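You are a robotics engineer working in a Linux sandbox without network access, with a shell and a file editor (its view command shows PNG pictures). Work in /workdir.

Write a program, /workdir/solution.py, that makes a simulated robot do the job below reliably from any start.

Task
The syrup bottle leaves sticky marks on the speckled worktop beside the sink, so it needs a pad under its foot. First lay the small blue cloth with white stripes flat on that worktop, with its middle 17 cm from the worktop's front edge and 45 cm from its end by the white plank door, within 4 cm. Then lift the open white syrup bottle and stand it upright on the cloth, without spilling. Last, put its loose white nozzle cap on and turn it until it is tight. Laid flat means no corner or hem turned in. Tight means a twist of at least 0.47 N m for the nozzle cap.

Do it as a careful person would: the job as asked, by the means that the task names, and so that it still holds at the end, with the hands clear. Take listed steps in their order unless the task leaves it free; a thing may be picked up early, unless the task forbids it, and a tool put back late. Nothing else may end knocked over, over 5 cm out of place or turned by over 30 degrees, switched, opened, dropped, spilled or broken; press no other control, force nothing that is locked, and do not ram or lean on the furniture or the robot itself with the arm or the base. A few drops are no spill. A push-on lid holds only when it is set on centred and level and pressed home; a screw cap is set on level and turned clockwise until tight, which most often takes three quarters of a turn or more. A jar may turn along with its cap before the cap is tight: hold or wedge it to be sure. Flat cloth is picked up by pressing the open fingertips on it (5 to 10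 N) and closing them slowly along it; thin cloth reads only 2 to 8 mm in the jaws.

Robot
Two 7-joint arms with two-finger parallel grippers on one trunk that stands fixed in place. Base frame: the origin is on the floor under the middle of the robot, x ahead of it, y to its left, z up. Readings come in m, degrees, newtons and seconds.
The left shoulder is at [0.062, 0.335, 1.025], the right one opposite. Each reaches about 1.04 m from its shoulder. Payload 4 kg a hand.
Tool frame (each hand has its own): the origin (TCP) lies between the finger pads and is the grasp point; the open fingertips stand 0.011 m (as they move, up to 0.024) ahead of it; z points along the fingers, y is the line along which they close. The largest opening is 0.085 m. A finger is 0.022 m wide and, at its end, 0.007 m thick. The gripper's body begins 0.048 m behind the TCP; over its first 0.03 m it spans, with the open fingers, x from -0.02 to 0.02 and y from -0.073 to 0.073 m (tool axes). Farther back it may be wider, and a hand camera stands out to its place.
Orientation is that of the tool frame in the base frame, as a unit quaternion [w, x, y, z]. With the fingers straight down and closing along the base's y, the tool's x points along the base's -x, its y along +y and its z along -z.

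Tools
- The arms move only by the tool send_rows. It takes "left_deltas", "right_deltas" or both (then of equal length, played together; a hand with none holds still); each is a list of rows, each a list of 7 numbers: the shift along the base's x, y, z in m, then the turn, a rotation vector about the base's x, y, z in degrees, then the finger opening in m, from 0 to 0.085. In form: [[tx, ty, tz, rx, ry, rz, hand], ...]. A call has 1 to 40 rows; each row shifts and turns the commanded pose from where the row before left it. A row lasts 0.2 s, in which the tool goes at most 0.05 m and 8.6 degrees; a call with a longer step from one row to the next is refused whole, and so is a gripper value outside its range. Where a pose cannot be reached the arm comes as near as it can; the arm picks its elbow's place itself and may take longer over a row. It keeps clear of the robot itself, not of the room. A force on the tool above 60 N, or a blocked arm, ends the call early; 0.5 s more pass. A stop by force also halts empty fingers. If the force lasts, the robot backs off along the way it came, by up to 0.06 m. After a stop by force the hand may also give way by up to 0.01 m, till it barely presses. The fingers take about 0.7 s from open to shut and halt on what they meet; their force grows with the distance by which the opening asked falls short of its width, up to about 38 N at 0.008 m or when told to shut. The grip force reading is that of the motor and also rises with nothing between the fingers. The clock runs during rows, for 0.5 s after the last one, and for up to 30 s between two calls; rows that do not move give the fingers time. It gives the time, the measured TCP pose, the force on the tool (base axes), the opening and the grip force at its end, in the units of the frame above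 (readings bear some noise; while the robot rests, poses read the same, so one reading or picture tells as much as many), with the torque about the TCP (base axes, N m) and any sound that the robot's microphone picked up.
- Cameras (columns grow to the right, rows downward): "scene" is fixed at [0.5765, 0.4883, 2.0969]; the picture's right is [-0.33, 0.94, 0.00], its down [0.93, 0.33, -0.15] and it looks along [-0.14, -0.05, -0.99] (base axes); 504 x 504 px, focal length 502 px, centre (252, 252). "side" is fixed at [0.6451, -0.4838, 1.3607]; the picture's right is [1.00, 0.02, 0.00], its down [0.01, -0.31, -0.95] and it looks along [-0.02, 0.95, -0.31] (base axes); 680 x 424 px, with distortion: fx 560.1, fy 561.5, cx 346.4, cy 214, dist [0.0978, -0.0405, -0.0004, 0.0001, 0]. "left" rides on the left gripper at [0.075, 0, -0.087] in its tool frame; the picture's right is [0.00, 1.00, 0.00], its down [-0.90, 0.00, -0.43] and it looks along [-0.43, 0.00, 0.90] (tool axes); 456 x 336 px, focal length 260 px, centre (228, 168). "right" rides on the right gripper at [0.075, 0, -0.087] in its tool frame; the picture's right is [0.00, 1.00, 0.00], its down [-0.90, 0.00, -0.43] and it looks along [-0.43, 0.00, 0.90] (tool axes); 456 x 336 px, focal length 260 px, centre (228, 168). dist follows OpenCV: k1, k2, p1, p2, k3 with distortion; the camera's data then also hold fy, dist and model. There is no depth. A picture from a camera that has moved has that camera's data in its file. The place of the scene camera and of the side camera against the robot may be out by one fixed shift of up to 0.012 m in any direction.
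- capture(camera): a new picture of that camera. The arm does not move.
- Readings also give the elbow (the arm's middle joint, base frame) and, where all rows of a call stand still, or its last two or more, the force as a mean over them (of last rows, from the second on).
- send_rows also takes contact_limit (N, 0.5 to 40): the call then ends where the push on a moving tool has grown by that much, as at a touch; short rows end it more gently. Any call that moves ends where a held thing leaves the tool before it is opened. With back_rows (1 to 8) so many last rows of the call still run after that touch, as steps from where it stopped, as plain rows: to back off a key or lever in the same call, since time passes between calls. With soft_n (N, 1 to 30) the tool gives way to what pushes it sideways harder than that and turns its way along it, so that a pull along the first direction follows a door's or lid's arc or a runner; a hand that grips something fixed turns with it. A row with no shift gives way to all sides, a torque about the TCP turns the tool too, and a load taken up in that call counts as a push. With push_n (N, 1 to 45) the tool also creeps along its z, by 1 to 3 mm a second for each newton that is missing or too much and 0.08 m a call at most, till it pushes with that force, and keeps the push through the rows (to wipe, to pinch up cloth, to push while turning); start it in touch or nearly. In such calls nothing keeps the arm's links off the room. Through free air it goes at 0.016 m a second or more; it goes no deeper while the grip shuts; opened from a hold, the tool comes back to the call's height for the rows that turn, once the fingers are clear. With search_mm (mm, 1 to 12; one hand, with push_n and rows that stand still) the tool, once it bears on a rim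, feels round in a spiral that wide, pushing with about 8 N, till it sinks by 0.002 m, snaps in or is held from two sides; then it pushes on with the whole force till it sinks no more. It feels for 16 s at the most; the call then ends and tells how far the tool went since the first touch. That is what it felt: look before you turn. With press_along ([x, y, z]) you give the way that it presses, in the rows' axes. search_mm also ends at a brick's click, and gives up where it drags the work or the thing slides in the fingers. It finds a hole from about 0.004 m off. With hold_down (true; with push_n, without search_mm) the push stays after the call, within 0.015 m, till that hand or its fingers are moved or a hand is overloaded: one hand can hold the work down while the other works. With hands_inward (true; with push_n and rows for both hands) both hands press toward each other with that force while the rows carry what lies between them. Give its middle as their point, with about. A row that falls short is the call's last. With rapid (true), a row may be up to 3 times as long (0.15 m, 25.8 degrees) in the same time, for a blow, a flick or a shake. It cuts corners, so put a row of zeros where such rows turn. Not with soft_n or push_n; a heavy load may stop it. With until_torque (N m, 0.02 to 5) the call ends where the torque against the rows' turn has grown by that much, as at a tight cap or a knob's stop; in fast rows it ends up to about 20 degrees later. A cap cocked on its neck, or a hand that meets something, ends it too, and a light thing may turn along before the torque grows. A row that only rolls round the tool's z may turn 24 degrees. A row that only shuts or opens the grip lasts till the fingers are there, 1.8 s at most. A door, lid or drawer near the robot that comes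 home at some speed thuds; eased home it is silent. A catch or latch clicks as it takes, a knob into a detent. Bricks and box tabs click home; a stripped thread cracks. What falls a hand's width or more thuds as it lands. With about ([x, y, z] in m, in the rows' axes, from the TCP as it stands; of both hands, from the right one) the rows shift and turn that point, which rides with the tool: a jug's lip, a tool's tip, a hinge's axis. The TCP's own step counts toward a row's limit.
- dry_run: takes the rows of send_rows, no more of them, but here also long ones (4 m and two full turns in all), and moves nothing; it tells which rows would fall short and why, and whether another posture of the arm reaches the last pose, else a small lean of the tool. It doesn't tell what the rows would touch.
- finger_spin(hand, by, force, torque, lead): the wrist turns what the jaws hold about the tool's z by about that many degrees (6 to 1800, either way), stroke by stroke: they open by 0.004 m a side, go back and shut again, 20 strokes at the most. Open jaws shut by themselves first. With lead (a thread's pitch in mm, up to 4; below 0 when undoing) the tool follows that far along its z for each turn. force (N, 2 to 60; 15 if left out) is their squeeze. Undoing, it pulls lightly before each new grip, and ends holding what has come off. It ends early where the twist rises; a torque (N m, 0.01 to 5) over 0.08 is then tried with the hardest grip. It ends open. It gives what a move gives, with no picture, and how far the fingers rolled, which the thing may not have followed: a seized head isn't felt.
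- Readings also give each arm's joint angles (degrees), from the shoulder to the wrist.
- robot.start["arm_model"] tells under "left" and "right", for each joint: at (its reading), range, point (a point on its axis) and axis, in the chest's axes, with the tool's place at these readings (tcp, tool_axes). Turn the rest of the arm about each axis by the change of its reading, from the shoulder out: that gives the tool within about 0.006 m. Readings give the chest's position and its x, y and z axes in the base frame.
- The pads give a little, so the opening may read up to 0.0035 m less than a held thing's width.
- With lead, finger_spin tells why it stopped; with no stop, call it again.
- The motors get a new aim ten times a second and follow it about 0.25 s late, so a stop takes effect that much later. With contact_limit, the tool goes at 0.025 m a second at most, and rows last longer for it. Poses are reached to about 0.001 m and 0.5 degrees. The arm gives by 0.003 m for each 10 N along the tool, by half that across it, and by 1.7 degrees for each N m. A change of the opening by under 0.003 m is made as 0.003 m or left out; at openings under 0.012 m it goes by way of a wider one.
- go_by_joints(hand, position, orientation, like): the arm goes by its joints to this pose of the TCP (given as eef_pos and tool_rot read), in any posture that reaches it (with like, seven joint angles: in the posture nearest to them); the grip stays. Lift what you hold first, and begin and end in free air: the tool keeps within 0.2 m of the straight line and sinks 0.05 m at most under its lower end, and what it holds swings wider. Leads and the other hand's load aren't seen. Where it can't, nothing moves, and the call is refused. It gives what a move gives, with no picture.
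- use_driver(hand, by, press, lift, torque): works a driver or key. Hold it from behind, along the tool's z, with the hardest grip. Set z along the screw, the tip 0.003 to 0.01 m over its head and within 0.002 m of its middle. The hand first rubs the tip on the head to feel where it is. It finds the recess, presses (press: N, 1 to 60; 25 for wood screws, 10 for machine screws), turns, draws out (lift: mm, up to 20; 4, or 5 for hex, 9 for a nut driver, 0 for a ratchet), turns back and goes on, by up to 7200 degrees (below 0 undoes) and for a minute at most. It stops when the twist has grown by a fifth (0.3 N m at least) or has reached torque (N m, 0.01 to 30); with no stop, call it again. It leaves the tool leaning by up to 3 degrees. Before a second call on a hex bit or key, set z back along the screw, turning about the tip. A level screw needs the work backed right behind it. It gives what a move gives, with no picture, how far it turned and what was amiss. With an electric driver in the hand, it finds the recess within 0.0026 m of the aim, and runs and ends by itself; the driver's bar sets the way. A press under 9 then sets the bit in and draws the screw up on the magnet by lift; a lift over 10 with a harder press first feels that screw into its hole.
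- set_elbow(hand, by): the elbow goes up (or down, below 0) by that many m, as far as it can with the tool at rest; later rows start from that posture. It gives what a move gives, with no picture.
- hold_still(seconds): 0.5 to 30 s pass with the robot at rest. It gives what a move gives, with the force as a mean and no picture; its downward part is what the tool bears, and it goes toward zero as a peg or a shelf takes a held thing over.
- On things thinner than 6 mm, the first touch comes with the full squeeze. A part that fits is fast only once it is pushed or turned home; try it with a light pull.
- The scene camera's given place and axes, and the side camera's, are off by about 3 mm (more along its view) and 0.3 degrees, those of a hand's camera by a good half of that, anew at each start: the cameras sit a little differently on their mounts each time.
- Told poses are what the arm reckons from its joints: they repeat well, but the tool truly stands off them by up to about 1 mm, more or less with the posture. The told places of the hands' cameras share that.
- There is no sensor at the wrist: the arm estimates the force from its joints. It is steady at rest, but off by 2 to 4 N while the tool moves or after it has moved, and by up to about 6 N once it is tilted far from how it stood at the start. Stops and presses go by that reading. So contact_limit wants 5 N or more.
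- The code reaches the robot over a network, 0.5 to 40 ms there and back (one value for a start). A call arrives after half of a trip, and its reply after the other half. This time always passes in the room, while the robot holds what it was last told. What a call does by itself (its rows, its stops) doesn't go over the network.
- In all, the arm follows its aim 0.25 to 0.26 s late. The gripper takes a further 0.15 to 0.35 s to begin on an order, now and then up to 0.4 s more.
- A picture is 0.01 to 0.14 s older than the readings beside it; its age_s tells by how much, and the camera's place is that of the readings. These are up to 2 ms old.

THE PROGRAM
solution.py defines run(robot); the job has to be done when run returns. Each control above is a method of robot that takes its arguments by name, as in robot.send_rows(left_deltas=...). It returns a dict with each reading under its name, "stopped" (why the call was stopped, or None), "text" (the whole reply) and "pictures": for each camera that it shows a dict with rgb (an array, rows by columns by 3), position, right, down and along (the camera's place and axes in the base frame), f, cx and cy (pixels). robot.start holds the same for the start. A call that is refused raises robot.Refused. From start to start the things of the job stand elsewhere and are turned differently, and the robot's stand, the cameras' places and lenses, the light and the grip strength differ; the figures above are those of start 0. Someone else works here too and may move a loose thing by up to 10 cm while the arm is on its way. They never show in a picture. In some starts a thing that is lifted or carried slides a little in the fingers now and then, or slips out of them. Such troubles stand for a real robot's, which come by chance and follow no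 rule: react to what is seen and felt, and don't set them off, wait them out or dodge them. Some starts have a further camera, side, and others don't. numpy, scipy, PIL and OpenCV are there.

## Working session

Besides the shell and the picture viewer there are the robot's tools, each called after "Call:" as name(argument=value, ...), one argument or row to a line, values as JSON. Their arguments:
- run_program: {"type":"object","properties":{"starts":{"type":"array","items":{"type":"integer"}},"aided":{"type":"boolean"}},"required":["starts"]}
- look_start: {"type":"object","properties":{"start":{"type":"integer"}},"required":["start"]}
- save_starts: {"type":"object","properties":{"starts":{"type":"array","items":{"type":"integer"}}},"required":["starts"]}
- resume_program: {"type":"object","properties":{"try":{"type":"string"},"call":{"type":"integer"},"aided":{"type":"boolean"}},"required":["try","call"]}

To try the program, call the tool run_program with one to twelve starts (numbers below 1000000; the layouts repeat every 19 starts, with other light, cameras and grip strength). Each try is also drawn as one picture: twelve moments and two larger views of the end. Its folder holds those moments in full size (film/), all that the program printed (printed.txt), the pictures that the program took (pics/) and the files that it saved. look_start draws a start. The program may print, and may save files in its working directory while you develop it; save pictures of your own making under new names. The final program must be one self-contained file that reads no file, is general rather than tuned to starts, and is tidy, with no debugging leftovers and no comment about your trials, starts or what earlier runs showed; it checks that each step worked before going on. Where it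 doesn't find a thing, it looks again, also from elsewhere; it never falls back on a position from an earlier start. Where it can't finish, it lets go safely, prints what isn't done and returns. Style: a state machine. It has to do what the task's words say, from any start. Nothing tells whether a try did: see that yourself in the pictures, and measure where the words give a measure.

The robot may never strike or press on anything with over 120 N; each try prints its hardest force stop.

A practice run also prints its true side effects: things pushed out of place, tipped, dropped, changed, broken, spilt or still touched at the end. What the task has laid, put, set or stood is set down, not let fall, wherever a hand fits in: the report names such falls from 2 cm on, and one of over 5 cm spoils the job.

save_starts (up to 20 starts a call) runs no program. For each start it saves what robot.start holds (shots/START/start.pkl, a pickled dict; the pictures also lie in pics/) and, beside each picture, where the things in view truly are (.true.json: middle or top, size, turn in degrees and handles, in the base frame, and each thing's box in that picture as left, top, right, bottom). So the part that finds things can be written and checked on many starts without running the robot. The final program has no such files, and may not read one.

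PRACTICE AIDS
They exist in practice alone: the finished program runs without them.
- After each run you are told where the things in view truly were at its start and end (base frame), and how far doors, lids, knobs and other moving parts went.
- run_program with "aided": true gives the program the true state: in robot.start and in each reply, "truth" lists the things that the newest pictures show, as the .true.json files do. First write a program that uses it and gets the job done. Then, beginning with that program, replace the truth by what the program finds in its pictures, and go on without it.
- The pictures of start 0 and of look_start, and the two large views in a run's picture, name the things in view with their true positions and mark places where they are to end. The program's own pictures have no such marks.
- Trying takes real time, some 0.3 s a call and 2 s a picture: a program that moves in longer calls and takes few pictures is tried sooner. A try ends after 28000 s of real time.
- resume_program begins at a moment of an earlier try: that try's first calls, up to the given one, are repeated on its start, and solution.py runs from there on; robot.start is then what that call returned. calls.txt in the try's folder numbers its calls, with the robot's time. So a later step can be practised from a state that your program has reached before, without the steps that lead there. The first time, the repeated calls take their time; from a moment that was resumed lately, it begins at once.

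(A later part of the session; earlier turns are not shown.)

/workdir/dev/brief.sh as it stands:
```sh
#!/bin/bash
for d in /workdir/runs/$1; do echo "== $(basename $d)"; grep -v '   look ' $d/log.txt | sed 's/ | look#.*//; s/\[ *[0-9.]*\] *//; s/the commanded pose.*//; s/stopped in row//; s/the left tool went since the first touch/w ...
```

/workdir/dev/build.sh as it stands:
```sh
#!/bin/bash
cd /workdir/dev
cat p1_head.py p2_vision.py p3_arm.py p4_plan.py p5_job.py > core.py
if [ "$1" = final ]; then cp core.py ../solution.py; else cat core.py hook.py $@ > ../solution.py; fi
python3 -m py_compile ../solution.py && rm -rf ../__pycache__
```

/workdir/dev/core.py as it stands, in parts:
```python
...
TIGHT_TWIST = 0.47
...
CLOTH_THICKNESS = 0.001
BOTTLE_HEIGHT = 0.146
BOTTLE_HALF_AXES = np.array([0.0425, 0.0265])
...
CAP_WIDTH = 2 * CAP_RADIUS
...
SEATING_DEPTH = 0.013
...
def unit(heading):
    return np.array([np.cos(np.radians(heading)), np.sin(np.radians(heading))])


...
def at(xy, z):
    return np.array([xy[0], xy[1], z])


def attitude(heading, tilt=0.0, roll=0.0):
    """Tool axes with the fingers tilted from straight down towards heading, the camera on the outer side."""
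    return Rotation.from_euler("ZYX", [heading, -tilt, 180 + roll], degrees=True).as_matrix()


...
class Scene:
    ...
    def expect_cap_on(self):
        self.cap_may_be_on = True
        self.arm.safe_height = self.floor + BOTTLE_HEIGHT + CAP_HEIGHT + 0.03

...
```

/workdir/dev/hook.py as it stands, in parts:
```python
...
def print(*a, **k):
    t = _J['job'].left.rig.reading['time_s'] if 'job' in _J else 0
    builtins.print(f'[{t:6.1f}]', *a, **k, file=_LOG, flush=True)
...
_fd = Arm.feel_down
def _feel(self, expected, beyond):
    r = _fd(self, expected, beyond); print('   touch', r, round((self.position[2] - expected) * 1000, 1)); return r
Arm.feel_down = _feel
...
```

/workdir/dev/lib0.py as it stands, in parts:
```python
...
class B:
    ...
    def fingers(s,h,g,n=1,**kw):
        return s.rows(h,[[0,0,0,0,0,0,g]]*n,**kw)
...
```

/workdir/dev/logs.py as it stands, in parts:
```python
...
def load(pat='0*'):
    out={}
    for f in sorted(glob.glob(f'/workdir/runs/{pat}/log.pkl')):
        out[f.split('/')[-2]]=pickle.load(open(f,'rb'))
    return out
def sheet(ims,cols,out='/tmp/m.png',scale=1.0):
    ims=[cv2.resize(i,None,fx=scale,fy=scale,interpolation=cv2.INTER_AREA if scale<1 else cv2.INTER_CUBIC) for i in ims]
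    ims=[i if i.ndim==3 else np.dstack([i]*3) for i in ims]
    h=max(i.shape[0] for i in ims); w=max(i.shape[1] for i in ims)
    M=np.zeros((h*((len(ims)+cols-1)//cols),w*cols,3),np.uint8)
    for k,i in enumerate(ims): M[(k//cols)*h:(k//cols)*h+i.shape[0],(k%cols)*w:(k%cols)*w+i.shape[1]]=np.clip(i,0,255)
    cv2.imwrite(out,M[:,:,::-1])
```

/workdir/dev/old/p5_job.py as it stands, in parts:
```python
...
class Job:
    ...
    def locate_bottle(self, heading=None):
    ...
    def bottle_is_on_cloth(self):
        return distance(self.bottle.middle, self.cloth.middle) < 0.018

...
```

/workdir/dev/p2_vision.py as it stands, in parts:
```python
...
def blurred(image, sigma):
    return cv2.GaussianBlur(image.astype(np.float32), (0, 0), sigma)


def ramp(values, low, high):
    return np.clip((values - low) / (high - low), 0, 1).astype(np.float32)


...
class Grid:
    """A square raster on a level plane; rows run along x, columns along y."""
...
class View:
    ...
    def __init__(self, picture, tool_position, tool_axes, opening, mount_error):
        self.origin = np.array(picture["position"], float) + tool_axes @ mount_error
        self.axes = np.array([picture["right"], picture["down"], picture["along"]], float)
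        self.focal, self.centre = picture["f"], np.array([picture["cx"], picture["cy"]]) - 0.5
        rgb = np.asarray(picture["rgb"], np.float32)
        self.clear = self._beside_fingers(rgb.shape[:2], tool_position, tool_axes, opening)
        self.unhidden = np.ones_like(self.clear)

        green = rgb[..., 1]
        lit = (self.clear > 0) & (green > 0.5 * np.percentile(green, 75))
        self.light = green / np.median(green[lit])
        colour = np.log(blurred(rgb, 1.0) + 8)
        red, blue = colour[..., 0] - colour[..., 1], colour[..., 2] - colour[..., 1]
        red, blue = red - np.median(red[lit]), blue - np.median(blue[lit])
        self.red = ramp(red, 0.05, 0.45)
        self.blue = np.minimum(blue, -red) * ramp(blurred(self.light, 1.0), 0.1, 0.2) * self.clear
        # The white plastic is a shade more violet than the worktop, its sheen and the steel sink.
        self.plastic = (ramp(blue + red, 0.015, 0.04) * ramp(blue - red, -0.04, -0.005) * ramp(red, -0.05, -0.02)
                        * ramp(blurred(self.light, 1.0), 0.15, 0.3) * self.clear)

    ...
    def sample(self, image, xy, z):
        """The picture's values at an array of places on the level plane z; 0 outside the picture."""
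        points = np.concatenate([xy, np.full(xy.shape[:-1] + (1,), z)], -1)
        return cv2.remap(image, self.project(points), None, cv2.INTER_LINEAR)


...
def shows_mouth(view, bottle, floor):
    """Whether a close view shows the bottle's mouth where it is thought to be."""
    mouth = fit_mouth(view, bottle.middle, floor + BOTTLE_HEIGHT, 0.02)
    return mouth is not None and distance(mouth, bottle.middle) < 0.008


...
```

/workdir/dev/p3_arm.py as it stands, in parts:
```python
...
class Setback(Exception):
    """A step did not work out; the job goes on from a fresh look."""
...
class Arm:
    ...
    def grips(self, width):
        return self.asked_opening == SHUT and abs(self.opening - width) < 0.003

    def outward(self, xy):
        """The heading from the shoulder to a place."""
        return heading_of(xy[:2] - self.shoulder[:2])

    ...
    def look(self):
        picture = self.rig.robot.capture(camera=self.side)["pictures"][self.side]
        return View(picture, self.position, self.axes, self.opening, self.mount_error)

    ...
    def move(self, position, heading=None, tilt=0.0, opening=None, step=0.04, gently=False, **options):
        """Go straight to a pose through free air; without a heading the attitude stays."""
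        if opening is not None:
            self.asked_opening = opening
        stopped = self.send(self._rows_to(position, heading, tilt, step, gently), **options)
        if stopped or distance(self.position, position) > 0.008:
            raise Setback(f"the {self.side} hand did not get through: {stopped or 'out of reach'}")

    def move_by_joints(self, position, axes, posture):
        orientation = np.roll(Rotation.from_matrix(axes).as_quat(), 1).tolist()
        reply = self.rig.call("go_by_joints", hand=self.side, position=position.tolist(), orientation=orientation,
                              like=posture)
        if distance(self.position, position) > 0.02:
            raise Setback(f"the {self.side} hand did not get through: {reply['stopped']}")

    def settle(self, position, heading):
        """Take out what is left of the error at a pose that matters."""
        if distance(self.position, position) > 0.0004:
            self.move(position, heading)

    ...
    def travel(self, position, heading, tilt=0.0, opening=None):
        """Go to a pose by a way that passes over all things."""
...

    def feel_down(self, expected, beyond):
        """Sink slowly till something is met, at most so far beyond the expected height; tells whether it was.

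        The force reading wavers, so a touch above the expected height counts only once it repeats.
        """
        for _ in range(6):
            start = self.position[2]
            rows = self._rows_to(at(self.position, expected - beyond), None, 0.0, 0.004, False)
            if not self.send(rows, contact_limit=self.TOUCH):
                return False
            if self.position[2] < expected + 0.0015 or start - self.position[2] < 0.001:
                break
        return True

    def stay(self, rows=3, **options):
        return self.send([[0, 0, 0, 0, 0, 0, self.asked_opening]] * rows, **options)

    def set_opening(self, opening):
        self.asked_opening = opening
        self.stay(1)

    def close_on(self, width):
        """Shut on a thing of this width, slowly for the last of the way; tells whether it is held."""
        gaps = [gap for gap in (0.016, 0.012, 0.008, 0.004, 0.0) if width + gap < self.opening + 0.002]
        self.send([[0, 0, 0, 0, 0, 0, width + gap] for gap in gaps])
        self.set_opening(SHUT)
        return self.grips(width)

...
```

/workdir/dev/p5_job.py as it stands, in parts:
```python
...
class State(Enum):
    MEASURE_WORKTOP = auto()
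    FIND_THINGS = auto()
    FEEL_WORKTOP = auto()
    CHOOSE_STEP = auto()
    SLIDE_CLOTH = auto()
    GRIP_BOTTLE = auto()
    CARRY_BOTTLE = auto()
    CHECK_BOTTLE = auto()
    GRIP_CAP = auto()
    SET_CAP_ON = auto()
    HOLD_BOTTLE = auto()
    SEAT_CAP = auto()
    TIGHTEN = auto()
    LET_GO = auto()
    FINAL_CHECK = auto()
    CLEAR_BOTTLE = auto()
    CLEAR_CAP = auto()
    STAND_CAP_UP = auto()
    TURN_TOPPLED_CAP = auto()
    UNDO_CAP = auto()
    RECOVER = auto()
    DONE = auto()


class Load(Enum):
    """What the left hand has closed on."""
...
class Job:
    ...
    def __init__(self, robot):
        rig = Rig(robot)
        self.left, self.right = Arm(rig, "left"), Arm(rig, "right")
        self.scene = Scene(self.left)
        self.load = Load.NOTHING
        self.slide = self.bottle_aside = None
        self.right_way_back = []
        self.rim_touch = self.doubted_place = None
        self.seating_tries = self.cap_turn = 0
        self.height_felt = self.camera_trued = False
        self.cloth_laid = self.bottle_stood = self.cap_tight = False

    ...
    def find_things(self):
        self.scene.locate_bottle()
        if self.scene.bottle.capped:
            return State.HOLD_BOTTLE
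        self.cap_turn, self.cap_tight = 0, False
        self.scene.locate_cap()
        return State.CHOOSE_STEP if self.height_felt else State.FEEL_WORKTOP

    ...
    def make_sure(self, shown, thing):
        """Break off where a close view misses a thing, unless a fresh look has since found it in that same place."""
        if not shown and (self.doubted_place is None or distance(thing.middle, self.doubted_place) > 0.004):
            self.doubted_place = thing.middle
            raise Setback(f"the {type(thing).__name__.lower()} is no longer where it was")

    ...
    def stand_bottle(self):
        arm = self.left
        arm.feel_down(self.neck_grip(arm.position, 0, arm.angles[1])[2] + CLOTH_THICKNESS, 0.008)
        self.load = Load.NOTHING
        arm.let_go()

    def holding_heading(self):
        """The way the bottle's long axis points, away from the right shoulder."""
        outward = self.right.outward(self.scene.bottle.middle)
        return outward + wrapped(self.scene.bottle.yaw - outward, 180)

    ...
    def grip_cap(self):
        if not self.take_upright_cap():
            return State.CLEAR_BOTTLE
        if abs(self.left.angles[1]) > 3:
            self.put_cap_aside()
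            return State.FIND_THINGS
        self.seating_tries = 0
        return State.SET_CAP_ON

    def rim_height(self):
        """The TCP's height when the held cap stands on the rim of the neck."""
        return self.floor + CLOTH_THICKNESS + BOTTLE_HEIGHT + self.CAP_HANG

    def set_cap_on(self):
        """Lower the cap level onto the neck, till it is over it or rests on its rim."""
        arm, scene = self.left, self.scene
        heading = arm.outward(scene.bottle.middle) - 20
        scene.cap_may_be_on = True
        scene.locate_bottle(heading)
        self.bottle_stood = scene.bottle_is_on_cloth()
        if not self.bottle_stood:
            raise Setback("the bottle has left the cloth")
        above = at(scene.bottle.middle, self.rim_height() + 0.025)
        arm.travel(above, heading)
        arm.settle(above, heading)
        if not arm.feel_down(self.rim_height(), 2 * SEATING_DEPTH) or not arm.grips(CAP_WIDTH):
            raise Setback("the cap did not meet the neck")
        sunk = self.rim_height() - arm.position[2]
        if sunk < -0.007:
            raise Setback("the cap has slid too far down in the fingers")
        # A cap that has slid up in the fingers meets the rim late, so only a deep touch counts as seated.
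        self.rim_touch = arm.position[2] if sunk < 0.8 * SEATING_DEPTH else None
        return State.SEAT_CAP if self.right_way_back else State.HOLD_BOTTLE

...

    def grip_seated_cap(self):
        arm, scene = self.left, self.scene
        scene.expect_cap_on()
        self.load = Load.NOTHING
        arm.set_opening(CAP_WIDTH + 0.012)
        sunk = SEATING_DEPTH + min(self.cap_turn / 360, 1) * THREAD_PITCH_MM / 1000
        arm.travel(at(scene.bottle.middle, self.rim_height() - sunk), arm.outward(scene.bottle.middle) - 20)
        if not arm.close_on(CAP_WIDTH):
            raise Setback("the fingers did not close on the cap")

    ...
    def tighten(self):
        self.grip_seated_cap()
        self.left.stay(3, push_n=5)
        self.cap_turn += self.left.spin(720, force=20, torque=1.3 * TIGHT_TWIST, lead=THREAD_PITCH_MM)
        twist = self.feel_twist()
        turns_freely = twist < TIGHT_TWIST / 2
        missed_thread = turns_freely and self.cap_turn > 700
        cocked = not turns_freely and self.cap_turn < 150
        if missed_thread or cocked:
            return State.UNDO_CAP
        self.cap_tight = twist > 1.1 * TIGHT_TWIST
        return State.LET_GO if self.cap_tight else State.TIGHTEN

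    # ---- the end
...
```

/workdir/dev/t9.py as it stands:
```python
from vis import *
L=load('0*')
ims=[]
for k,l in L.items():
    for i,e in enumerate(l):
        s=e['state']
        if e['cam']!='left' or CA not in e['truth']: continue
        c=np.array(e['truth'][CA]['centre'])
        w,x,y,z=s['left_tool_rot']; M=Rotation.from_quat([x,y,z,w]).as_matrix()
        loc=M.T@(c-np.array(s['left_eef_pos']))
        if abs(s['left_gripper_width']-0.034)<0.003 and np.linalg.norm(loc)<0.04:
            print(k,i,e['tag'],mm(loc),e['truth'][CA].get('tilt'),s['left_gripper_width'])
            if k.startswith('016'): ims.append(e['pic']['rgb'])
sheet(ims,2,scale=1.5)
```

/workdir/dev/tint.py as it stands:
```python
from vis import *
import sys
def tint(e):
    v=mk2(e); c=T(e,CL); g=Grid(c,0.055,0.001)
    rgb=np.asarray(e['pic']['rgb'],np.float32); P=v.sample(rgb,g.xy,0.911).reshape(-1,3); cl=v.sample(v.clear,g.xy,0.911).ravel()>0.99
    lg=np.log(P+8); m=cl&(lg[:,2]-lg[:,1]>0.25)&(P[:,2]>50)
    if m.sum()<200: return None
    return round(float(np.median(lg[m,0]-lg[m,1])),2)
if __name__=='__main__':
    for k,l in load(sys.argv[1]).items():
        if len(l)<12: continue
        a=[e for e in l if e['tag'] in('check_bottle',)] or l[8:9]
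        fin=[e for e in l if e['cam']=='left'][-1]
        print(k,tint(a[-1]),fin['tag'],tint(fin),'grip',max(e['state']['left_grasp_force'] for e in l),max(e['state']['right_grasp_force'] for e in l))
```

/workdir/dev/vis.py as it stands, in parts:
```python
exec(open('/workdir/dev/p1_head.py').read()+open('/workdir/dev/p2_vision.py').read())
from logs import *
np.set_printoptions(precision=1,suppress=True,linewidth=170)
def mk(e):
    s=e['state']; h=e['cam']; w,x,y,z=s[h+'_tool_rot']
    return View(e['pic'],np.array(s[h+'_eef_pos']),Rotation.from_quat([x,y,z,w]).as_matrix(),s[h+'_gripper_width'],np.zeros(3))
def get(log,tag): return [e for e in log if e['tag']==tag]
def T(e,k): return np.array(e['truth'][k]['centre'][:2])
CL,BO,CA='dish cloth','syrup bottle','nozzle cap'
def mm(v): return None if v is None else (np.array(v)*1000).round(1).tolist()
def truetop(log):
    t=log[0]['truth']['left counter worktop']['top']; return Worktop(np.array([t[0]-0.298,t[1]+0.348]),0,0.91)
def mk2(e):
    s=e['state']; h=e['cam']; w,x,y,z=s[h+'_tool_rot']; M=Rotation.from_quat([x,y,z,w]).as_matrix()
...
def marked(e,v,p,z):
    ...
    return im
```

```bash
cd /workdir/dev && python3 t9.py 2>&1 | grep -E '^(01[0-9])' | python3 -c "
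import sys,re,collections
d=collections.OrderedDict()
for l in sys.stdin:
    k=l.split()[0]; v=re.search(r'\[(.*)\]',l).group(1); t=l.split(']')[1].split()[0]
    d.setdefault(k,[]).append(l.split()[2][:6]+' '+v.replace(', ','/')+' t'+t)
for k,v in d.items(): print(k,' | '.join(v[-3:]))
"; ./brief.sh '01[5-9]*' 60 | grep -o 'SET_CAP_ON;t.*TIGHTEN' | cut -c1-150
```

```text
010_start20 hold_b -0.9/0.2/-3.8 t12 | seat_c -0.9/0.4/-3.5 t12 | seat_c -1.2/0.5/-3.9 t0
010_start28 hold_b -0.6/-0.1/-3.3 t12 | seat_c -0.6/0.4/-2.9 t13 | seat_c -0.7/-0.6/-2.9 t0
011_start100 hold_b -1.3/-1.1/-2.8 t12 | seat_c -1.7/-0.5/-2.9 t12 | seat_c -1.7/-1.4/-3.5 t0
011_start101 hold_b -1.6/-0.3/-4.6 t12 | seat_c -0.9/-0.4/-4.8 t13 | seat_c -1.4/-0.5/-4.3 t0
011_start102 hold_b -1.4/0.6/-2.4 t11 | seat_c -1.0/0.5/-3.0 t12 | seat_c -1.6/0.2/-2.7 t0
011_start103 hold_b 0.9/0.0/-5.1 t12 | seat_c -0.0/-0.3/-6.0 t12 | seat_c -0.1/-0.4/-5.8 t0
011_start105 hold_b -2.0/0.1/-10.6 t12 | seat_c -2.6/0.4/-10.9 t13 | seat_c -2.5/-0.3/-10.9 t1
011_start106 hold_b 0.1/0.1/-2.8 t12 | seat_c 0.3/-0.2/-2.2 t12 | seat_c 0.5/-0.0/-2.1 t0
011_start107 hold_b -2.3/-0.1/-8.1 t14 | seat_c -1.9/-0.7/-8.3 t14 | seat_c -2.2/-0.1/-8.1 t2
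011_start108 hold_b 0.4/-0.5/-3.2 t12 | seat_c -0.1/-0.3/-3.2 t12 | seat_c -0.6/-0.4/-2.7 t1
011_start109 hold_b -0.6/0.8/-3.3 t12 | seat_c -1.1/1.0/-3.6 t11 | seat_c -1.0/0.4/-3.7 t1
011_start110 hold_b -0.5/0.2/-3.5 t11 | seat_c 0.3/-0.4/-3.3 t12 | seat_c 0.4/-0.0/-4.0 t0
011_start111 hold_b -0.4/0.3/-5.6 t12 | seat_c -0.2/0.2/-5.6 t12 | seat_c -0.8/0.4/-5.9 t0
014_start108 assess -0.3/-0.2/-4.4 t0 | assess -0.9/0.3/-4.5 t0 | assess -0.4/0.2/6.6 t0
015_start100 assess -0.6/-1.1/-3.3 t0
015_start102 assess -0.0/0.8/-3.4 t0
015_start104 assess -1.5/0.3/-3.8 t0
015_start106 assess -1.8/0.3/-3.5 t0
015_start109 assess -2.3/-0.2/-3.1 t0
015_start110 assess -1.1/0.7/-3.5 t0
016_start107 set_ca 0.3/0.5/-3.3 t12
016_start108 set_ca 0.6/-0.8/-11.0 t12 | set_ca 1.6/-0.5/-4.4 t12
017_start104 set_ca 0.1/-0.1/-6.9 t12
017_start108 set_ca -0.3/-0.1/-4.2 t12
017_start112 set_ca -2.3/-0.2/-2.1 t12
017_start113 set_ca 0.7/0.7/-3.4 t12
017_start115 set_ca -0.8/-0.3/-3.3 t12
017_start116 set_ca -0.6/0.4/-3.6 t12
017_start117 set_ca -0.1/0.3/-3.9 t12
017_start118 set_ca -1.5/0.9/-2.9 t13
019_start108 set_ca -0.5/-0.3/-3.3 t12
019_start114 set_ca -0.8/-0.1/4.4 t12 | set_ca -0.1/0.3/5.0 t12
019_start119 set_ca 0.1/-0.3/-2.8 t12
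019_start123 set_ca 0.5/-0.7/-3.8 t12
019_start126 set_ca 0.3/0.2/-3.6 t12
019_start127 set_ca 0.7/0.3/-3.4 t12
019_start130 set_ca -0.2/0.2/-2.6 t12
019_start135 set_ca -0.1/-0.1/-3.4 t12
SET_CAP_ON;t -12.7;HOLD_B; [ 5 (right hand): the held thing left the tool; ;SEAT_CAP;TIGHTEN
SET_CAP_ON;touch False -18.2;SET_CAP_ON: the cap did not meet the neck;RECOVER;t -2.9;FIND;CH;CHECK_B;GRIP_CAP;SET_CAP_ON;t -16.3;HOLD_B;SEAT_CAP;TIGH
SET_CAP_ON;t -3.2;HOLD_B;SEAT_CAP;t -0.2; [went: [0.0014, 0.0002, -0.013],  5 (left hand): it sank an;TIGHTEN
SET_CAP_ON;t -0.8;HOLD_B;SEAT_CAP;t -12.2;TIGHTEN
SET_CAP_ON;t 0.7;HOLD_B;SEAT_CAP;t -12.9;TIGHTEN
SET_CAP_ON;t -12.8;HOLD_B;SEAT_CAP;TIGHTEN
SET_CAP_ON;t -0.7;HOLD_B;SEAT_CAP;t -12.3;TIGHTEN
SET_CAP_ON;t -12.2;HOLD_B;SEAT_CAP;TIGHTEN
SET_CAP_ON;t -13.0;HOLD_B;SEAT_CAP;TIGHTEN
SET_CAP_ON;t -12.3;HOLD_B;SEAT_CAP;TIGHTEN
SET_CAP_ON;t -13.0;HOLD_B;SEAT_CAP;TIGHTEN
SET_CAP_ON;t -12.7;HOLD_B;SEAT_CAP;TIGHTEN
SET_CAP_ON;t -0.1;HOLD_B;SEAT_CAP;t -0.1; [went: [0.0009, 0.0031, -0.0131],  5 (left hand): it sank a;TIGHTEN
SET_CAP_ON;t -0.5;HOLD_B;SEAT_CAP;t -12.5;TIGHTEN
SET_CAP_ON;t -0.3;HOLD_B;SEAT_CAP;t 0.1; [went: [0.0011, 0.0012, -0.0128],  5 (left hand): it sank a;TIGHTEN
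SET_CAP_ON;t 0.7;HOLD_B;SEAT_CAP;t 0.2; [went: [0.0017, 0.0018, -0.0128],  5 (left hand): it sank a;TIGHTEN
SET_CAP_ON;t -0.6;HOLD_B;SEAT_CAP;t -12.0;TIGHTEN
```

```bash
cd /workdir/dev && cp p5_job.py old/p5_job_019.py && cp p3_arm.py old/p3_arm_019.py && cp p2_vision.py old/p2_vision_019.py && grep -v '   look ' ../runs/019_start114/log.txt | cut -c1-230 | sed -n 14,40p; cat > t19.py <<'EOF'
from vis import *
l=load('019_start114')['019_start114']
for i in (8,len(l)-12,len(l)-8,len(l)-7):
    e=l[i]; v=mk2(e); rgb=np.asarray(e['pic']['rgb'],np.float32)
    green=rgb[...,1]; lit=(v.clear>0)&(green>0.5*np.percentile(green,75))
    c=np.log(blurred(rgb,1.0)+8); red,blue=c[...,0]-c[...,1],c[...,2]-c[...,1]; red-=np.median(red[lit]); blue-=np.median(blue[lit])
    g=Grid(T(e,CL),0.06,0.002); r=v.sample(red,g.xy,0.911).ravel(); b=v.sample(blue,g.xy,0.911).ravel()
    print(i,e['tag'],'blue',np.percentile(b,[10,25,50,75,90]).round(2).tolist(),'red',np.percentile(r,[10,25,50,75,90]).round(2).tolist())
sheet([l[i]['pic']['rgb'] for i in (8,len(l)-12,len(l)-8,len(l)-7)],2)
EOF
python3 t19.py
```

```text
[ 116.5] SET_CAP_ON | look# 20 cloth [[0.5472, 0.4708], 89, True, True] bottle [[0.5445, 0.4694], 60, False] cap [[0.53, 0.31], None] floor 0.9093 w 0.0343
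[ 118.7]    ! send_rows ['heard: thud', 'stopped in row 9 (left hand): the held thing left the tool; the commanded pose is now the measured one']
[ 118.7] SET_CAP_ON: the left hand did not get through: stopped in row 9 (left hand): the held thing left the tool; the commanded pose is now the measured one
[ 118.7] RECOVER | look# 20 cloth [[0.5472, 0.4708], 89, True, True] bottle [[0.5445, 0.4694], 60, False] cap [[0.53, 0.31], None] floor 0.9093 w 0.0231
[ 123.8]    touch True -2.2
[ 129.2] FIND_THINGS | look# 20 cloth [[0.5472, 0.4708], 89, True, True] bottle [[0.5445, 0.4694], 60, False] cap [[0.525, 0.3066], None] floor 0.9093 w 0.0852
[ 135.6] CHOOSE_STEP | look# 23 cloth [[0.5472, 0.4708], 89, True, True] bottle [[0.5441, 0.4698], 57, False] cap [[0.507, 0.3526], 317] floor 0.9093 w 0.0852
[ 138.8] STAND_CAP_UP | look# 24 cloth [[0.5457, 0.4694], 89, True, True] bottle [[0.5441, 0.4698], 57, False] cap [[0.507, 0.3526], 317] floor 0.9093 w 0.0852
[ 138.8] TURN_TOPPLED_CAP | look# 24 cloth [[0.5457, 0.4694], 89, True, True] bottle [[0.5441, 0.4698], 57, False] cap [[0.507, 0.3526], 317] floor 0.9093 w 0.0852
[ 157.6]    touch True 0.3
[ 162.5] FIND_THINGS | look# 26 cloth [[0.5457, 0.4694], 89, True, True] bottle [[0.5441, 0.4698], 57, False] cap [[0.5598, 0.3184], None] floor 0.9093 w 0.0852
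[ 169.4] CHOOSE_STEP | look# 28 cloth [[0.5457, 0.4694], 89, True, True] bottle [[0.5445, 0.4694], 58, False] cap [[0.5628, 0.3264], 337] floor 0.9093 w 0.0852
[ 172.0] STAND_CAP_UP | look# 29 cloth [[0.5454, 0.4692], 87, True, True] bottle [[0.5445, 0.4694], 58, False] cap [[0.5628, 0.3264], 337] floor 0.9093 w 0.0852
[ 172.0] TURN_TOPPLED_CAP | look# 29 cloth [[0.5454, 0.4692], 87, True, True] bottle [[0.5445, 0.4694], 58, False] cap [[0.5628, 0.3264], 337] floor 0.9093 w 0.0852
[ 187.0]    touch True 2.2
[ 191.9] FIND_THINGS | look# 31 cloth [[0.5454, 0.4692], 87, True, True] bottle [[0.5445, 0.4694], 58, False] cap [[0.5598, 0.3184], None] floor 0.9093 w 0.0852
[ 196.5] CHOOSE_STEP | look# 33 cloth [[0.5454, 0.4692], 87, True, True] bottle [[0.5441, 0.4694], 57, False] cap [[0.5588, 0.3184], 329] floor 0.9093 w 0.0852
[ 199.8] STAND_CAP_UP | look# 34 cloth [[0.5457, 0.4694], 89, True, True] bottle [[0.5441, 0.4694], 57, False] cap [[0.5588, 0.3184], 329] floor 0.9093 w 0.0852
[ 222.8]    touch True -2.2
[ 228.0] FIND_THINGS | look# 36 cloth [[0.5457, 0.4694], 89, True, True] bottle [[0.5441, 0.4694], 57, False] cap [[0.5636, 0.3144], None] floor 0.9093 w 0.0852
[ 234.7] CHOOSE_STEP | look# 38 cloth [[0.5457, 0.4694], 89, True, True] bottle [[0.5441, 0.4696], 58, False] cap [[0.5638, 0.3124], None] floor 0.9093 w 0.0852
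[ 238.0] CHECK_BOTTLE | look# 39 cloth [[0.5457, 0.4693], 89, True, True] bottle [[0.5441, 0.4696], 58, False] cap [[0.5638, 0.3124], None] floor 0.9093 w 0.0852
[ 240.5] GRIP_CAP | look# 41 cloth [[0.5456, 0.4686], 87, True, True] bottle [[0.5445, 0.469], 57, False] cap [[0.5638, 0.3124], None] floor 0.9093 w 0.0852
[ 256.8] SET_CAP_ON | look# 45 cloth [[0.5456, 0.4686], 87, True, True] bottle [[0.5445, 0.469], 57, False] cap [[0.5643, 0.3126], None] floor 0.9093 w 0.034
[ 266.9]    touch True -4.4
[ 266.9] HOLD_BOTTLE | look# 46 cloth [[0.5456, 0.4686], 87, True, True] bottle [[0.5441, 0.4698], 58, False] cap [[0.5643, 0.3126], None] floor 0.9093 w 0.034
[ 282.0] SEAT_CAP | look# 46 cloth [[0.5456, 0.4686], 87, True, True] bottle [[0.5441, 0.4698], 58, False] cap [[0.5643, 0.3126], None] floor 0.9093 w 0.034
8 choose_step blue [0.01, 0.14, 0.55, 0.56, 0.56] red [-0.48, -0.47, -0.46, -0.07, -0.01]
44 grip_cap blue [0.0, 0.0, 0.0, 0.05, 0.43] red [-0.25, -0.01, 0.0, 0.0, 0.0]
48 find_things blue [0.04, 0.06, 0.15, 0.62, 0.71] red [-0.1, -0.06, 0.02, 0.08, 0.25]
49 choose_step blue [0.03, 0.04, 0.12, 0.6, 0.72] red [-0.1, -0.0, 0.01, 0.16, 0.33]
```

View /tmp/m.png

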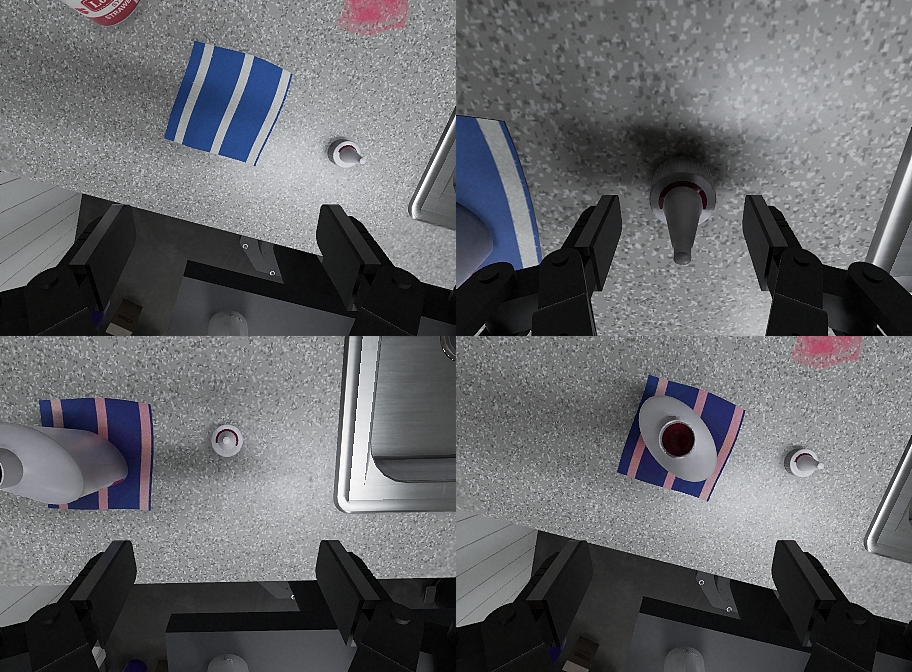

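```bash
cd /workdir/dev && python3 - <<'EOF'
import re
def sub(path, old, new):
    s=open(path).read(); assert s.count(old)==1,(path,old[:50],s.count(old)); open(path,'w').write(s.replace(old,new))
sub('p2_vision.py','''        self.blue = np.minimum(blue, -red) * ramp(blurred(self.light, 1.0), 0.1, 0.2) * self.clear
''','''        # Where the cloth has soaked up syrup, its blue turns purple.
        blue_or_purple = np.maximum(np.minimum(blue, -red), blue - np.maximum(red, 0) - 0.15)
        self.blue = blue_or_purple * ramp(blurred(self.light, 1.0), 0.1, 0.2) * self.clear
''')
sub('p3_arm.py','''    def feel_down(self, expected, beyond):''','''    def feel_down(self, expected, beyond, step=0.004):''')
sub('p3_arm.py','''expected - beyond), None, 0.0, 0.004, False)''','''expected - beyond), None, 0.0, step, False)''')
sub('hook.py','''def _feel(self, expected, beyond):
    r = _fd(self, expected, beyond);''','''def _feel(self, expected, beyond, **k):
    r = _fd(self, expected, beyond, **k);''')
s=open('p5_job.py').read()
a=s.index('    def rim_height(self):'); b=s.index('    def grip_seated_cap(self):')
s=s[:a]+'''    def capping_heading(self):
        return self.left.outward(self.scene.bottle.middle) - 20

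    def hold_bottle(self):
        """Take the bottle by its flat sides with the right hand, along its long axis, while the left camera watches."""
        arm, scene = self.right, self.scene
        scene.locate_bottle(self.capping_heading())
        self.bottle_stood = scene.bottle_is_on_cloth()
        if not (self.bottle_stood or scene.bottle.capped):
            raise Setback("the bottle has left the cloth")
        heading = self.holding_heading()
        axes = attitude(heading, self.HOLDING_TILT)
        grip = at(scene.bottle.middle, self.floor + 0.06) - 0.008 * axes[:, 2]
        before = grip - 0.09 * axes[:, 2]
        # Elbow up and the wrist bent back, with all joints well inside their ranges.
        arm.move_by_joints(before + [0, 0, 0.07], axes, [arm.outward(grip), 45, 0, 95, 0, -40, 0])
        for position, step in ((before, 0.02), (grip, 0.012)):
            self.right_way_back.insert(0, arm.position)
            self.make_sure(scene.bottle.capped or shows_mouth(self.left.look(), scene.bottle, self.floor), scene.bottle)
            arm.move(position, heading, self.HOLDING_TILT, step=step)
        if not arm.close_on(2 * BOTTLE_HALF_AXES[1] - 0.003):
            raise Setback("the right hand did not close on the bottle")
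        self.seating_tries = 0
        return State.TIGHTEN if scene.bottle.capped else State.FEEL_RIM

    def rim_height(self):
        """The TCP's height when the held cap stands on the rim of the neck."""
        return self.floor + CLOTH_THICKNESS + BOTTLE_HEIGHT + self.CAP_HANG

    def feel_rim(self):
        """Touch the rim with the cap well off centre, which tells its height even if the cap has slid in the fingers."""
        arm, scene, heading = self.left, self.scene, self.capping_heading()
        scene.locate_bottle(heading)
        scene.cap_may_be_on = True
        arm.travel(at(scene.bottle.middle + 0.006 * unit(heading), self.rim_height() + 0.02), heading)
        scene.expect_cap_on()
        if not arm.feel_down(self.rim_height() - SEATING_DEPTH, 0.0, step=0.002) or not arm.grips(CAP_WIDTH):
            raise Setback("the cap did not meet the neck")
        self.rim_touch = arm.position[2]
        return State.SET_CAP_ON

    def set_cap_on(self):
        """Lower the cap level over the neck; where it catches on the rim, feel round with it till it sinks."""
        arm, scene, heading = self.left, self.scene, self.capping_heading()
        above = at(scene.bottle.middle, self.rim_touch + 0.003)
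        arm.move(at(arm.position, above[2]))
        arm.move(above, heading)
        arm.settle(above, heading)
        arm.feel_down(self.rim_touch, 1.5 * SEATING_DEPTH, step=0.002)
        if abs(self.rim_touch - arm.position[2]) < 0.002:
            arm.stay(5, push_n=6, search_mm=5)
        arm.feel_down(self.rim_touch - SEATING_DEPTH, 0.005, step=0.002)
        if not arm.grips(CAP_WIDTH):
            raise Setback("the cap has slipped out")
        if self.rim_touch - arm.position[2] < 0.7 * SEATING_DEPTH:
            self.seating_tries += 1
            if self.seating_tries > 1:
                raise Setback("the cap does not go over the neck")
            return State.FEEL_RIM
        scene.bottle = scene.bottle._replace(middle=arm.position[:2], capped=True)
        return State.TIGHTEN

'''+s[b:]
open('p5_job.py','w').write(s)
sub('p5_job.py','''    SET_CAP_ON = auto()
    HOLD_BOTTLE = auto()
    SEAT_CAP = auto()
''','''    HOLD_BOTTLE = auto()
    FEEL_RIM = auto()
    SET_CAP_ON = auto()
''')
sub('p5_job.py','''        self.seating_tries = 0
        return State.SET_CAP_ON
''','''        return State.HOLD_BOTTLE
''')
sub('p5_job.py','''self.rim_height() - sunk), arm.outward(scene.bottle.middle) - 20)''','''self.rim_height() - sunk), self.capping_heading())''')
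sub('p5_job.py','''        scene.expect_cap_on()
        self.load = Load.NOTHING
''','''        self.load = Load.NOTHING
''')
sub('p5_job.py','''        scene.cap_may_be_on = True
        arm.travel(at(scene.bottle.middle + 0.006''','''        arm.travel(at(scene.bottle.middle + 0.006''')
sub('p5_job.py','''        self.cap_tight = twist > 1.1 * TIGHT_TWIST
        return State.LET_GO if self.cap_tight else State.TIGHTEN
''','''        # A twist without much to spare has to be felt twice.
        enough = TIGHT_TWIST if self.cap_tight else 1.15 * TIGHT_TWIST
        self.cap_tight = twist > TIGHT_TWIST
        return State.LET_GO if twist > enough else State.TIGHTEN
''')
sub('p5_job.py','''        arm = self.left
        if self.load is Load.BOTTLE and''','''        arm = self.left
        arm.set_opening(arm.asked_opening)
        if self.load is Load.BOTTLE and''')
EOF
grep -n "def travel" -A9 p3_arm.py; grep -n "cap_may_be_on\|expect_cap_on" p*.py; ./build.sh; sed -i 's/s\/touch True\/t\//s\/touch True\/t\//' brief.sh
```

```text
148:    def travel(self, position, heading, tilt=0.0, opening=None):
149-        """Go to a pose by a way that passes over all things."""
150-        if distance(self.position[:2], position[:2]) > 0.015:
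151-            self.rise()
152-            if position[2] < self.safe_height - 0.002:
153-                above = at(position, self.safe_height)
154-                self.move(above, heading, self.tilt_to_reach(above, heading, tilt), opening)
155-        self.move(position, heading, tilt, opening)
156-
157-    def feel_down(self, expected, beyond, step=0.004):
p4_plan.py:61:        self.cap_may_be_on = False
p4_plan.py:81:    def expect_cap_on(self):
p4_plan.py:82:        self.cap_may_be_on = True
p4_plan.py:158:        capped = self.cap_may_be_on and not self.arm.grips(CAP_WIDTH)
p5_job.py:340:        scene.expect_cap_on()
```

```bash
cd /workdir/dev && cat > ed.py <<'EOF'
def sub(path, old, new):
    s=open('/workdir/dev/'+path).read(); assert s.count(old)==1,(path,old[:50],s.count(old)); open('/workdir/dev/'+path,'w').write(s.replace(old,new))
EOF
python3 - <<'EOF'
from ed import sub
sub('p5_job.py','''        if abs(self.rim_touch - arm.position[2]) < 0.002:
            arm.stay(5, push_n=6, search_mm=5)
        arm.feel_down(self.rim_touch - SEATING_DEPTH, 0.005, step=0.002)
        if not arm.grips(CAP_WIDTH):
            raise Setback("the cap has slipped out")
        if self.rim_touch - arm.position[2] < 0.7 * SEATING_DEPTH:
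''','''        if abs(self.rim_touch - arm.position[2]) < 0.002:
            arm.stay(5, push_n=6, search_mm=5)
        elif arm.position[2] > seated:
            arm.feel_down(self.rim_touch - SEATING_DEPTH, 0.005, step=0.002)
        if not arm.grips(CAP_WIDTH):
            raise Setback("the cap has slipped out")
        if arm.position[2] > seated:
''')
sub('p5_job.py','''        above = at(scene.bottle.middle, self.rim_touch + 0.003)
''','''        above, seated = at(scene.bottle.middle, self.rim_touch + 0.003), self.rim_touch - 0.7 * SEATING_DEPTH
''')
EOF
./build.sh
```

```text
(no output)
```

Call:
run_program(
  starts=[114,108,105,107,121,122],
  aided=true,
)

```text
start 114: the program ran to its end; ended at 225 s after 117 calls; force stops 0; side effects: none; picture: runs/027_start114/film.png
truly, at the start (base frame, m): dish cloth middle [0.754, 0.447, 0.911], its own corners [[0.691, 0.515, 0.913], [0.689, 0.39, 0.912], [0.813, 0.381, 0.911], [0.816, 0.507, 0.912]], 100% lying open; left counter worktop top [0.688, 0.568, 0.91], turned -90.0 degrees; syrup bottle middle [0.631, 0.625, 0.983], turned -29.0 degrees; nozzle cap middle [0.53, 0.31, 0.94], turned 90.0 degrees
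truly, at the end (base frame, m): dish cloth middle [0.548, 0.467, 0.911], its own corners [[0.486, 0.534, 0.913], [0.484, 0.409, 0.912], [0.608, 0.401, 0.911], [0.61, 0.526, 0.912]], 100% lying open; left counter worktop top [0.688, 0.568, 0.91], turned -90.0 degrees; syrup bottle middle [0.548, 0.47, 0.984], turned 59.0 degrees; nozzle cap middle [0.548, 0.471, 1.07], turned 101.0 degrees; sponge middle [0.47, -0.44, 0.926]
truly, parts that move: second light switch rocker turns from -7 (shut) to 7 (open) degrees: 7 at the start, 7 to 7 on the way, 7 at the end; light switch rocker turns from -7 (shut) to 7 (open) degrees: 7 at the start, 7 to 7 on the way, 7 at the end

start 108: the program ran to its end; ended at 231 s after 143 calls; force stops 0; side effects: none; picture: runs/027_start108/film.png
truly, at the start (base frame, m): dish cloth middle [0.704, 0.397, 0.911], its own corners [[0.641, 0.465, 0.913], [0.639, 0.34, 0.912], [0.763, 0.331, 0.911], [0.766, 0.457, 0.912]], 100% lying open; left counter worktop top [0.638, 0.518, 0.91], turned -90.0 degrees; syrup bottle middle [0.481, 0.534, 0.983], turned -43.0 degrees; nozzle cap middle [0.48, 0.26, 0.94], turned 90.0 degrees
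truly, at the end (base frame, m): dish cloth middle [0.496, 0.419, 0.911], its own corners [[0.432, 0.486, 0.913], [0.432, 0.361, 0.912], [0.556, 0.354, 0.911], [0.557, 0.48, 0.912]], 100% lying open; left counter worktop top [0.638, 0.518, 0.91], turned -90.0 degrees; syrup bottle middle [0.493, 0.418, 0.984], turned -118.0 degrees; nozzle cap middle [0.493, 0.418, 1.07], turned 101.0 degrees; tap spout middle [0.8, -0.129, 1.182], turned to 0.0 degrees (shut 0.0, open 60.0); sponge middle [0.42, -0.49, 0.926]
truly, parts that move: tap spout turns from 0 (shut) to 60 (open) degrees: 0 at the start, 0 to 0 on the way, 0 at the end; second light switch rocker turns from -7 (shut) to 7 (open) degrees: 7 at the start, 7 to 7 on the way, 7 at the end; light switch rocker turns from -7 (shut) to 7 (open) degrees: 7 at the start, 7 to 7 on the way, 7 at the end

start 105: the program ran to its end; ended at 210 s after 118 calls; force stops 0; side effects: none; picture: runs/027_start105/film.png
truly, at the start (base frame, m): dish cloth middle [0.704, 0.347, 0.911], its own corners [[0.641, 0.415, 0.913], [0.639, 0.29, 0.912], [0.763, 0.281, 0.911], [0.766, 0.407, 0.912]], 100% lying open; left counter worktop top [0.638, 0.468, 0.91], turned -90.0 degrees; syrup bottle middle [0.512, 0.603, 0.983], turned -8.0 degrees; nozzle cap middle [0.48, 0.21, 0.94], turned 90.0 degrees; tap spout middle [0.8, -0.179, 1.182], turned to 0.0 degrees (shut 0.0, open 60.0)
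truly, at the end (base frame, m): dish cloth middle [0.495, 0.372, 0.911], its own corners [[0.432, 0.439, 0.913], [0.431, 0.314, 0.912], [0.555, 0.306, 0.911], [0.557, 0.432, 0.912]], 100% lying open; left counter worktop top [0.638, 0.468, 0.91], turned -90.0 degrees; syrup bottle middle [0.496, 0.373, 0.984], turned 58.0 degrees; nozzle cap middle [0.496, 0.373, 1.07], turned 98.0 degrees; tap spout middle [0.8, -0.179, 1.182], turned to 0.0 degrees (shut 0.0, open 60.0)
truly, parts that move: tap spout turns from 0 (shut) to 60 (open) degrees: 0 at the start, 0 to 0 on the way, 0 at the end

start 107: the program ran to its end; ended at 250 s after 148 calls; force stops 0; side effects: none; picture: runs/027_start107/film.png
truly, at the start (base frame, m): dish cloth middle [0.704, 0.397, 0.911], its own corners [[0.641, 0.465, 0.913], [0.639, 0.34, 0.912], [0.763, 0.331, 0.911], [0.766, 0.457, 0.912]], 100% lying open; left counter worktop top [0.638, 0.518, 0.91], turned -90.0 degrees; syrup bottle middle [0.56, 0.611, 0.983], turned -149.0 degrees; nozzle cap middle [0.48, 0.26, 0.94], turned 90.0 degrees
truly, at the end (base frame, m): dish cloth middle [0.494, 0.424, 0.911], its own corners [[0.434, 0.493, 0.913], [0.427, 0.368, 0.912], [0.552, 0.357, 0.911], [0.558, 0.482, 0.912]], 100% lying open; left counter worktop top [0.638, 0.518, 0.91], turned -90.0 degrees; syrup bottle middle [0.497, 0.421, 0.984], turned -130.0 degrees; nozzle cap middle [0.497, 0.421, 1.07], turned 92.0 degrees; tap spout middle [0.8, -0.129, 1.182], turned to 0.0 degrees (shut 0.0, open 60.0); sponge middle [0.42, -0.49, 0.926]
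truly, parts that move: tap spout turns from 0 (shut) to 60 (open) degrees: 0 at the start, 0 to 0 on the way, 0 at the end

start 121: the program ran to its end; ended at 208 s after 118 calls; force stops 0; side effects: none; picture: runs/027_start121/film.png
truly, at the start (base frame, m): dish cloth middle [0.753, 0.397, 0.911], its own corners [[0.691, 0.465, 0.913], [0.688, 0.34, 0.912], [0.813, 0.332, 0.911], [0.815, 0.457, 0.912]], 100% lying open; left counter worktop top [0.688, 0.518, 0.91], turned -90.0 degrees; syrup bottle middle [0.483, 0.594, 0.983], turned 46.0 degrees; nozzle cap middle [0.53, 0.26, 0.94], turned 90.0 degrees; tap spout middle [0.85, -0.129, 1.182], turned to 0.0 degrees (shut 0.0, open 60.0)
truly, at the end (base frame, m): dish cloth middle [0.545, 0.429, 0.911], its own corners [[0.483, 0.496, 0.913], [0.48, 0.371, 0.912], [0.605, 0.363, 0.911], [0.607, 0.488, 0.912]], 100% lying open; left counter worktop top [0.688, 0.518, 0.91], turned -90.0 degrees; syrup bottle middle [0.545, 0.424, 0.984], turned 47.0 degrees; nozzle cap middle [0.545, 0.424, 1.07], turned 88.0 degrees; sponge middle [0.47, -0.49, 0.926]
truly, parts that move: tap spout turns from 0 (shut) to 60 (open) degrees: 0 at the start, 0 to 0 on the way, 0 at the end; second light switch rocker turns from -7 (shut) to 7 (open) degrees: 7 at the start, 7 to 7 on the way, 7 at the end; light switch rocker turns from -7 (shut) to 7 (open) degrees: 7 at the start, 7 to 7 on the way, 7 at the end; fridge switch rocker turns from -7 (shut) to 7 (open) degrees: 7 at the start, 7 to 7 on the way, 7 at the end

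start 122: the program ran to its end; ended at 198 s after 117 calls; force stops 0; side effects: none; picture: runs/027_start122/film.png
truly, at the start (base frame, m): dish cloth middle [0.704, 0.397, 0.911], its own corners [[0.641, 0.465, 0.913], [0.639, 0.34, 0.912], [0.763, 0.331, 0.911], [0.766, 0.457, 0.912]], 100% lying open; left counter worktop top [0.638, 0.518, 0.91], turned -90.0 degrees; syrup bottle middle [0.51, 0.546, 0.983], turned 85.0 degrees; nozzle cap middle [0.48, 0.26, 0.94], turned 90.0 degrees; tap spout middle [0.8, -0.129, 1.182], turned to 0.0 degrees (shut 0.0, open 60.0)
truly, at the end (base frame, m): dish cloth middle [0.497, 0.421, 0.911], its own corners [[0.434, 0.488, 0.913], [0.432, 0.363, 0.912], [0.556, 0.355, 0.911], [0.559, 0.48, 0.912]], 100% lying open; left counter worktop top [0.638, 0.518, 0.91], turned -90.0 degrees; syrup bottle middle [0.497, 0.419, 0.984], turned 60.0 degrees; nozzle cap middle [0.497, 0.419, 1.07], turned 96.0 degrees; tap spout middle [0.8, -0.129, 1.182], turned to 0.0 degrees (shut 0.0, open 60.0); sponge middle [0.42, -0.49, 0.926]
truly, parts that move: tap spout turns from 0 (shut) to 60 (open) degrees: 0 at the start, 0 to 0 on the way, 0 at the end; second light switch rocker turns from -7 (shut) to 7 (open) degrees: 7 at the start, 7 to 7 on the way, 7 at the end; light switch rocker turns from -7 (shut) to 7 (open) degrees: 7 at the start, 7 to 7 on the way, 7 at the end
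```

```bash
cd /workdir/dev && ./brief.sh '027*' 110; python3 tint.py '027*'
```

```text
== 027_start105
MEAS;FIND;FEEL;t 21.9;CH;SLIDE_CLOTH;t 0.4;CH;GRIP_B;CARRY_B;t -0.3;CHECK_B;GRIP_CAP;HOLD_B;FEEL_RIM;t 12.5;SET_CAP_ON;t -13.0;TIGHTEN; [332.0, 4, rose];twist 0.67 in 2;LET_GO;FINAL_CHECK;The job is done.;goal [0.497 0.371] err [0.0008 0.0011 0.    ];
== 027_start107
MEAS;FIND;FEEL;t 19.8;CH;SLIDE_CLOTH;t 0.3;CH;GRIP_B;CARRY_B; [ 8 (left hand): the held thing left the tool; ;CARRY_B: the left hand did not get through:  8 (left hand): the held thing left the tool; ;RECOVER;FIND;CH;GRIP_B;CARRY_B;t -0.7;CHECK_B;GRIP_CAP;HOLD_B;FEEL_RIM;t 11.3;SET_CAP_ON;t -0.9; [went: [-0.0026, -0.0007, 0.0002]];TIGHTEN; [332.0, 4, rose];twist 0.64 in 6;LET_GO;FINAL_CHECK;The job is done.;goal [0.499 0.421] err [-0.0005 -0.0018  0.    ];
== 027_start108
MEAS;FIND;FEEL;t 20.7;CH;SLIDE_CLOTH;t 0.6;CH;GRIP_B;CARRY_B; [ 17 (left hand): the held thing left the tool; ;CARRY_B: the left hand did not get through:  17 (left hand): the held thing left the tool; ;RECOVER;FIND;CH;GRIP_B;CARRY_B;t -0.4;CHECK_B;GRIP_CAP;HOLD_B;FEEL_RIM;t 10.2;SET_CAP_ON;t -13.5;TIGHTEN; [332.0, 4, rose];twist 0.65 in 2;LET_GO;FINAL_CHECK;The job is done.;goal [0.497 0.419] err [-0.0005  0.      0.    ];
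== 027_start114
MEAS;FIND;FEEL;t 21.6;CH;SLIDE_CLOTH;t -0.2;CH;GRIP_B;CARRY_B;t -0.3;CHECK_B;GRIP_CAP;HOLD_B;FEEL_RIM;t 12.9;SET_CAP_ON;t -0.1; [went: [0.0001, 0.0, -0.013],  5 (left hand): it sank and bears again, or is held from two sides; ;TIGHTEN; [342.0, 5, rose];twist 0.7 in 2;LET_GO;FINAL_CHECK;The job is done.;goal [0.549 0.471] err [-0.0014  0.0009  0.    ];
== 027_start121
MEAS;FIND;FEEL;t 17.0;CH;SLIDE_CLOTH;t 0.4;CH;GRIP_B;CARRY_B;t -0.3;CHECK_B;GRIP_CAP;HOLD_B;FEEL_RIM;t 12.6;SET_CAP_ON;t 0.2; [went: [0.0001, 0.0018, -0.0129],  5 (left hand): it sank and bears again, or is held from two sides; ;TIGHTEN; [322.0, 4, rose];twist 0.71 in 2;LET_GO;FINAL_CHECK;The job is done.;goal [0.549 0.425] err [-0.002  -0.0021  0.    ];
== 027_start122
MEAS;FIND;FEEL;t 18.2;CH;SLIDE_CLOTH;t 0.1;CH;GRIP_B;CARRY_B;t -0.7;CHECK_B;GRIP_CAP;HOLD_B;FEEL_RIM;t 13.4;SET_CAP_ON;t -12.7;TIGHTEN; [332.0, 4, rose];twist 0.67 in 2;LET_GO;FINAL_CHECK;The job is done.;goal [0.497 0.419] err [ 0.001  -0.0006  0.    ];
027_start105 -0.42 final_check -0.42 grip 34.6 36.4
027_start107 -0.47 final_check -0.48 grip 34.3 32.0
027_start108 -0.46 final_check -0.46 grip 32.4 28.5
027_start114 -0.47 final_check -0.48 grip 39.8 42.2
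027_start121 -0.44 final_check -0.44 grip 34.0 27.8
027_start122 -0.45 final_check -0.45 grip 36.1 38.0
```

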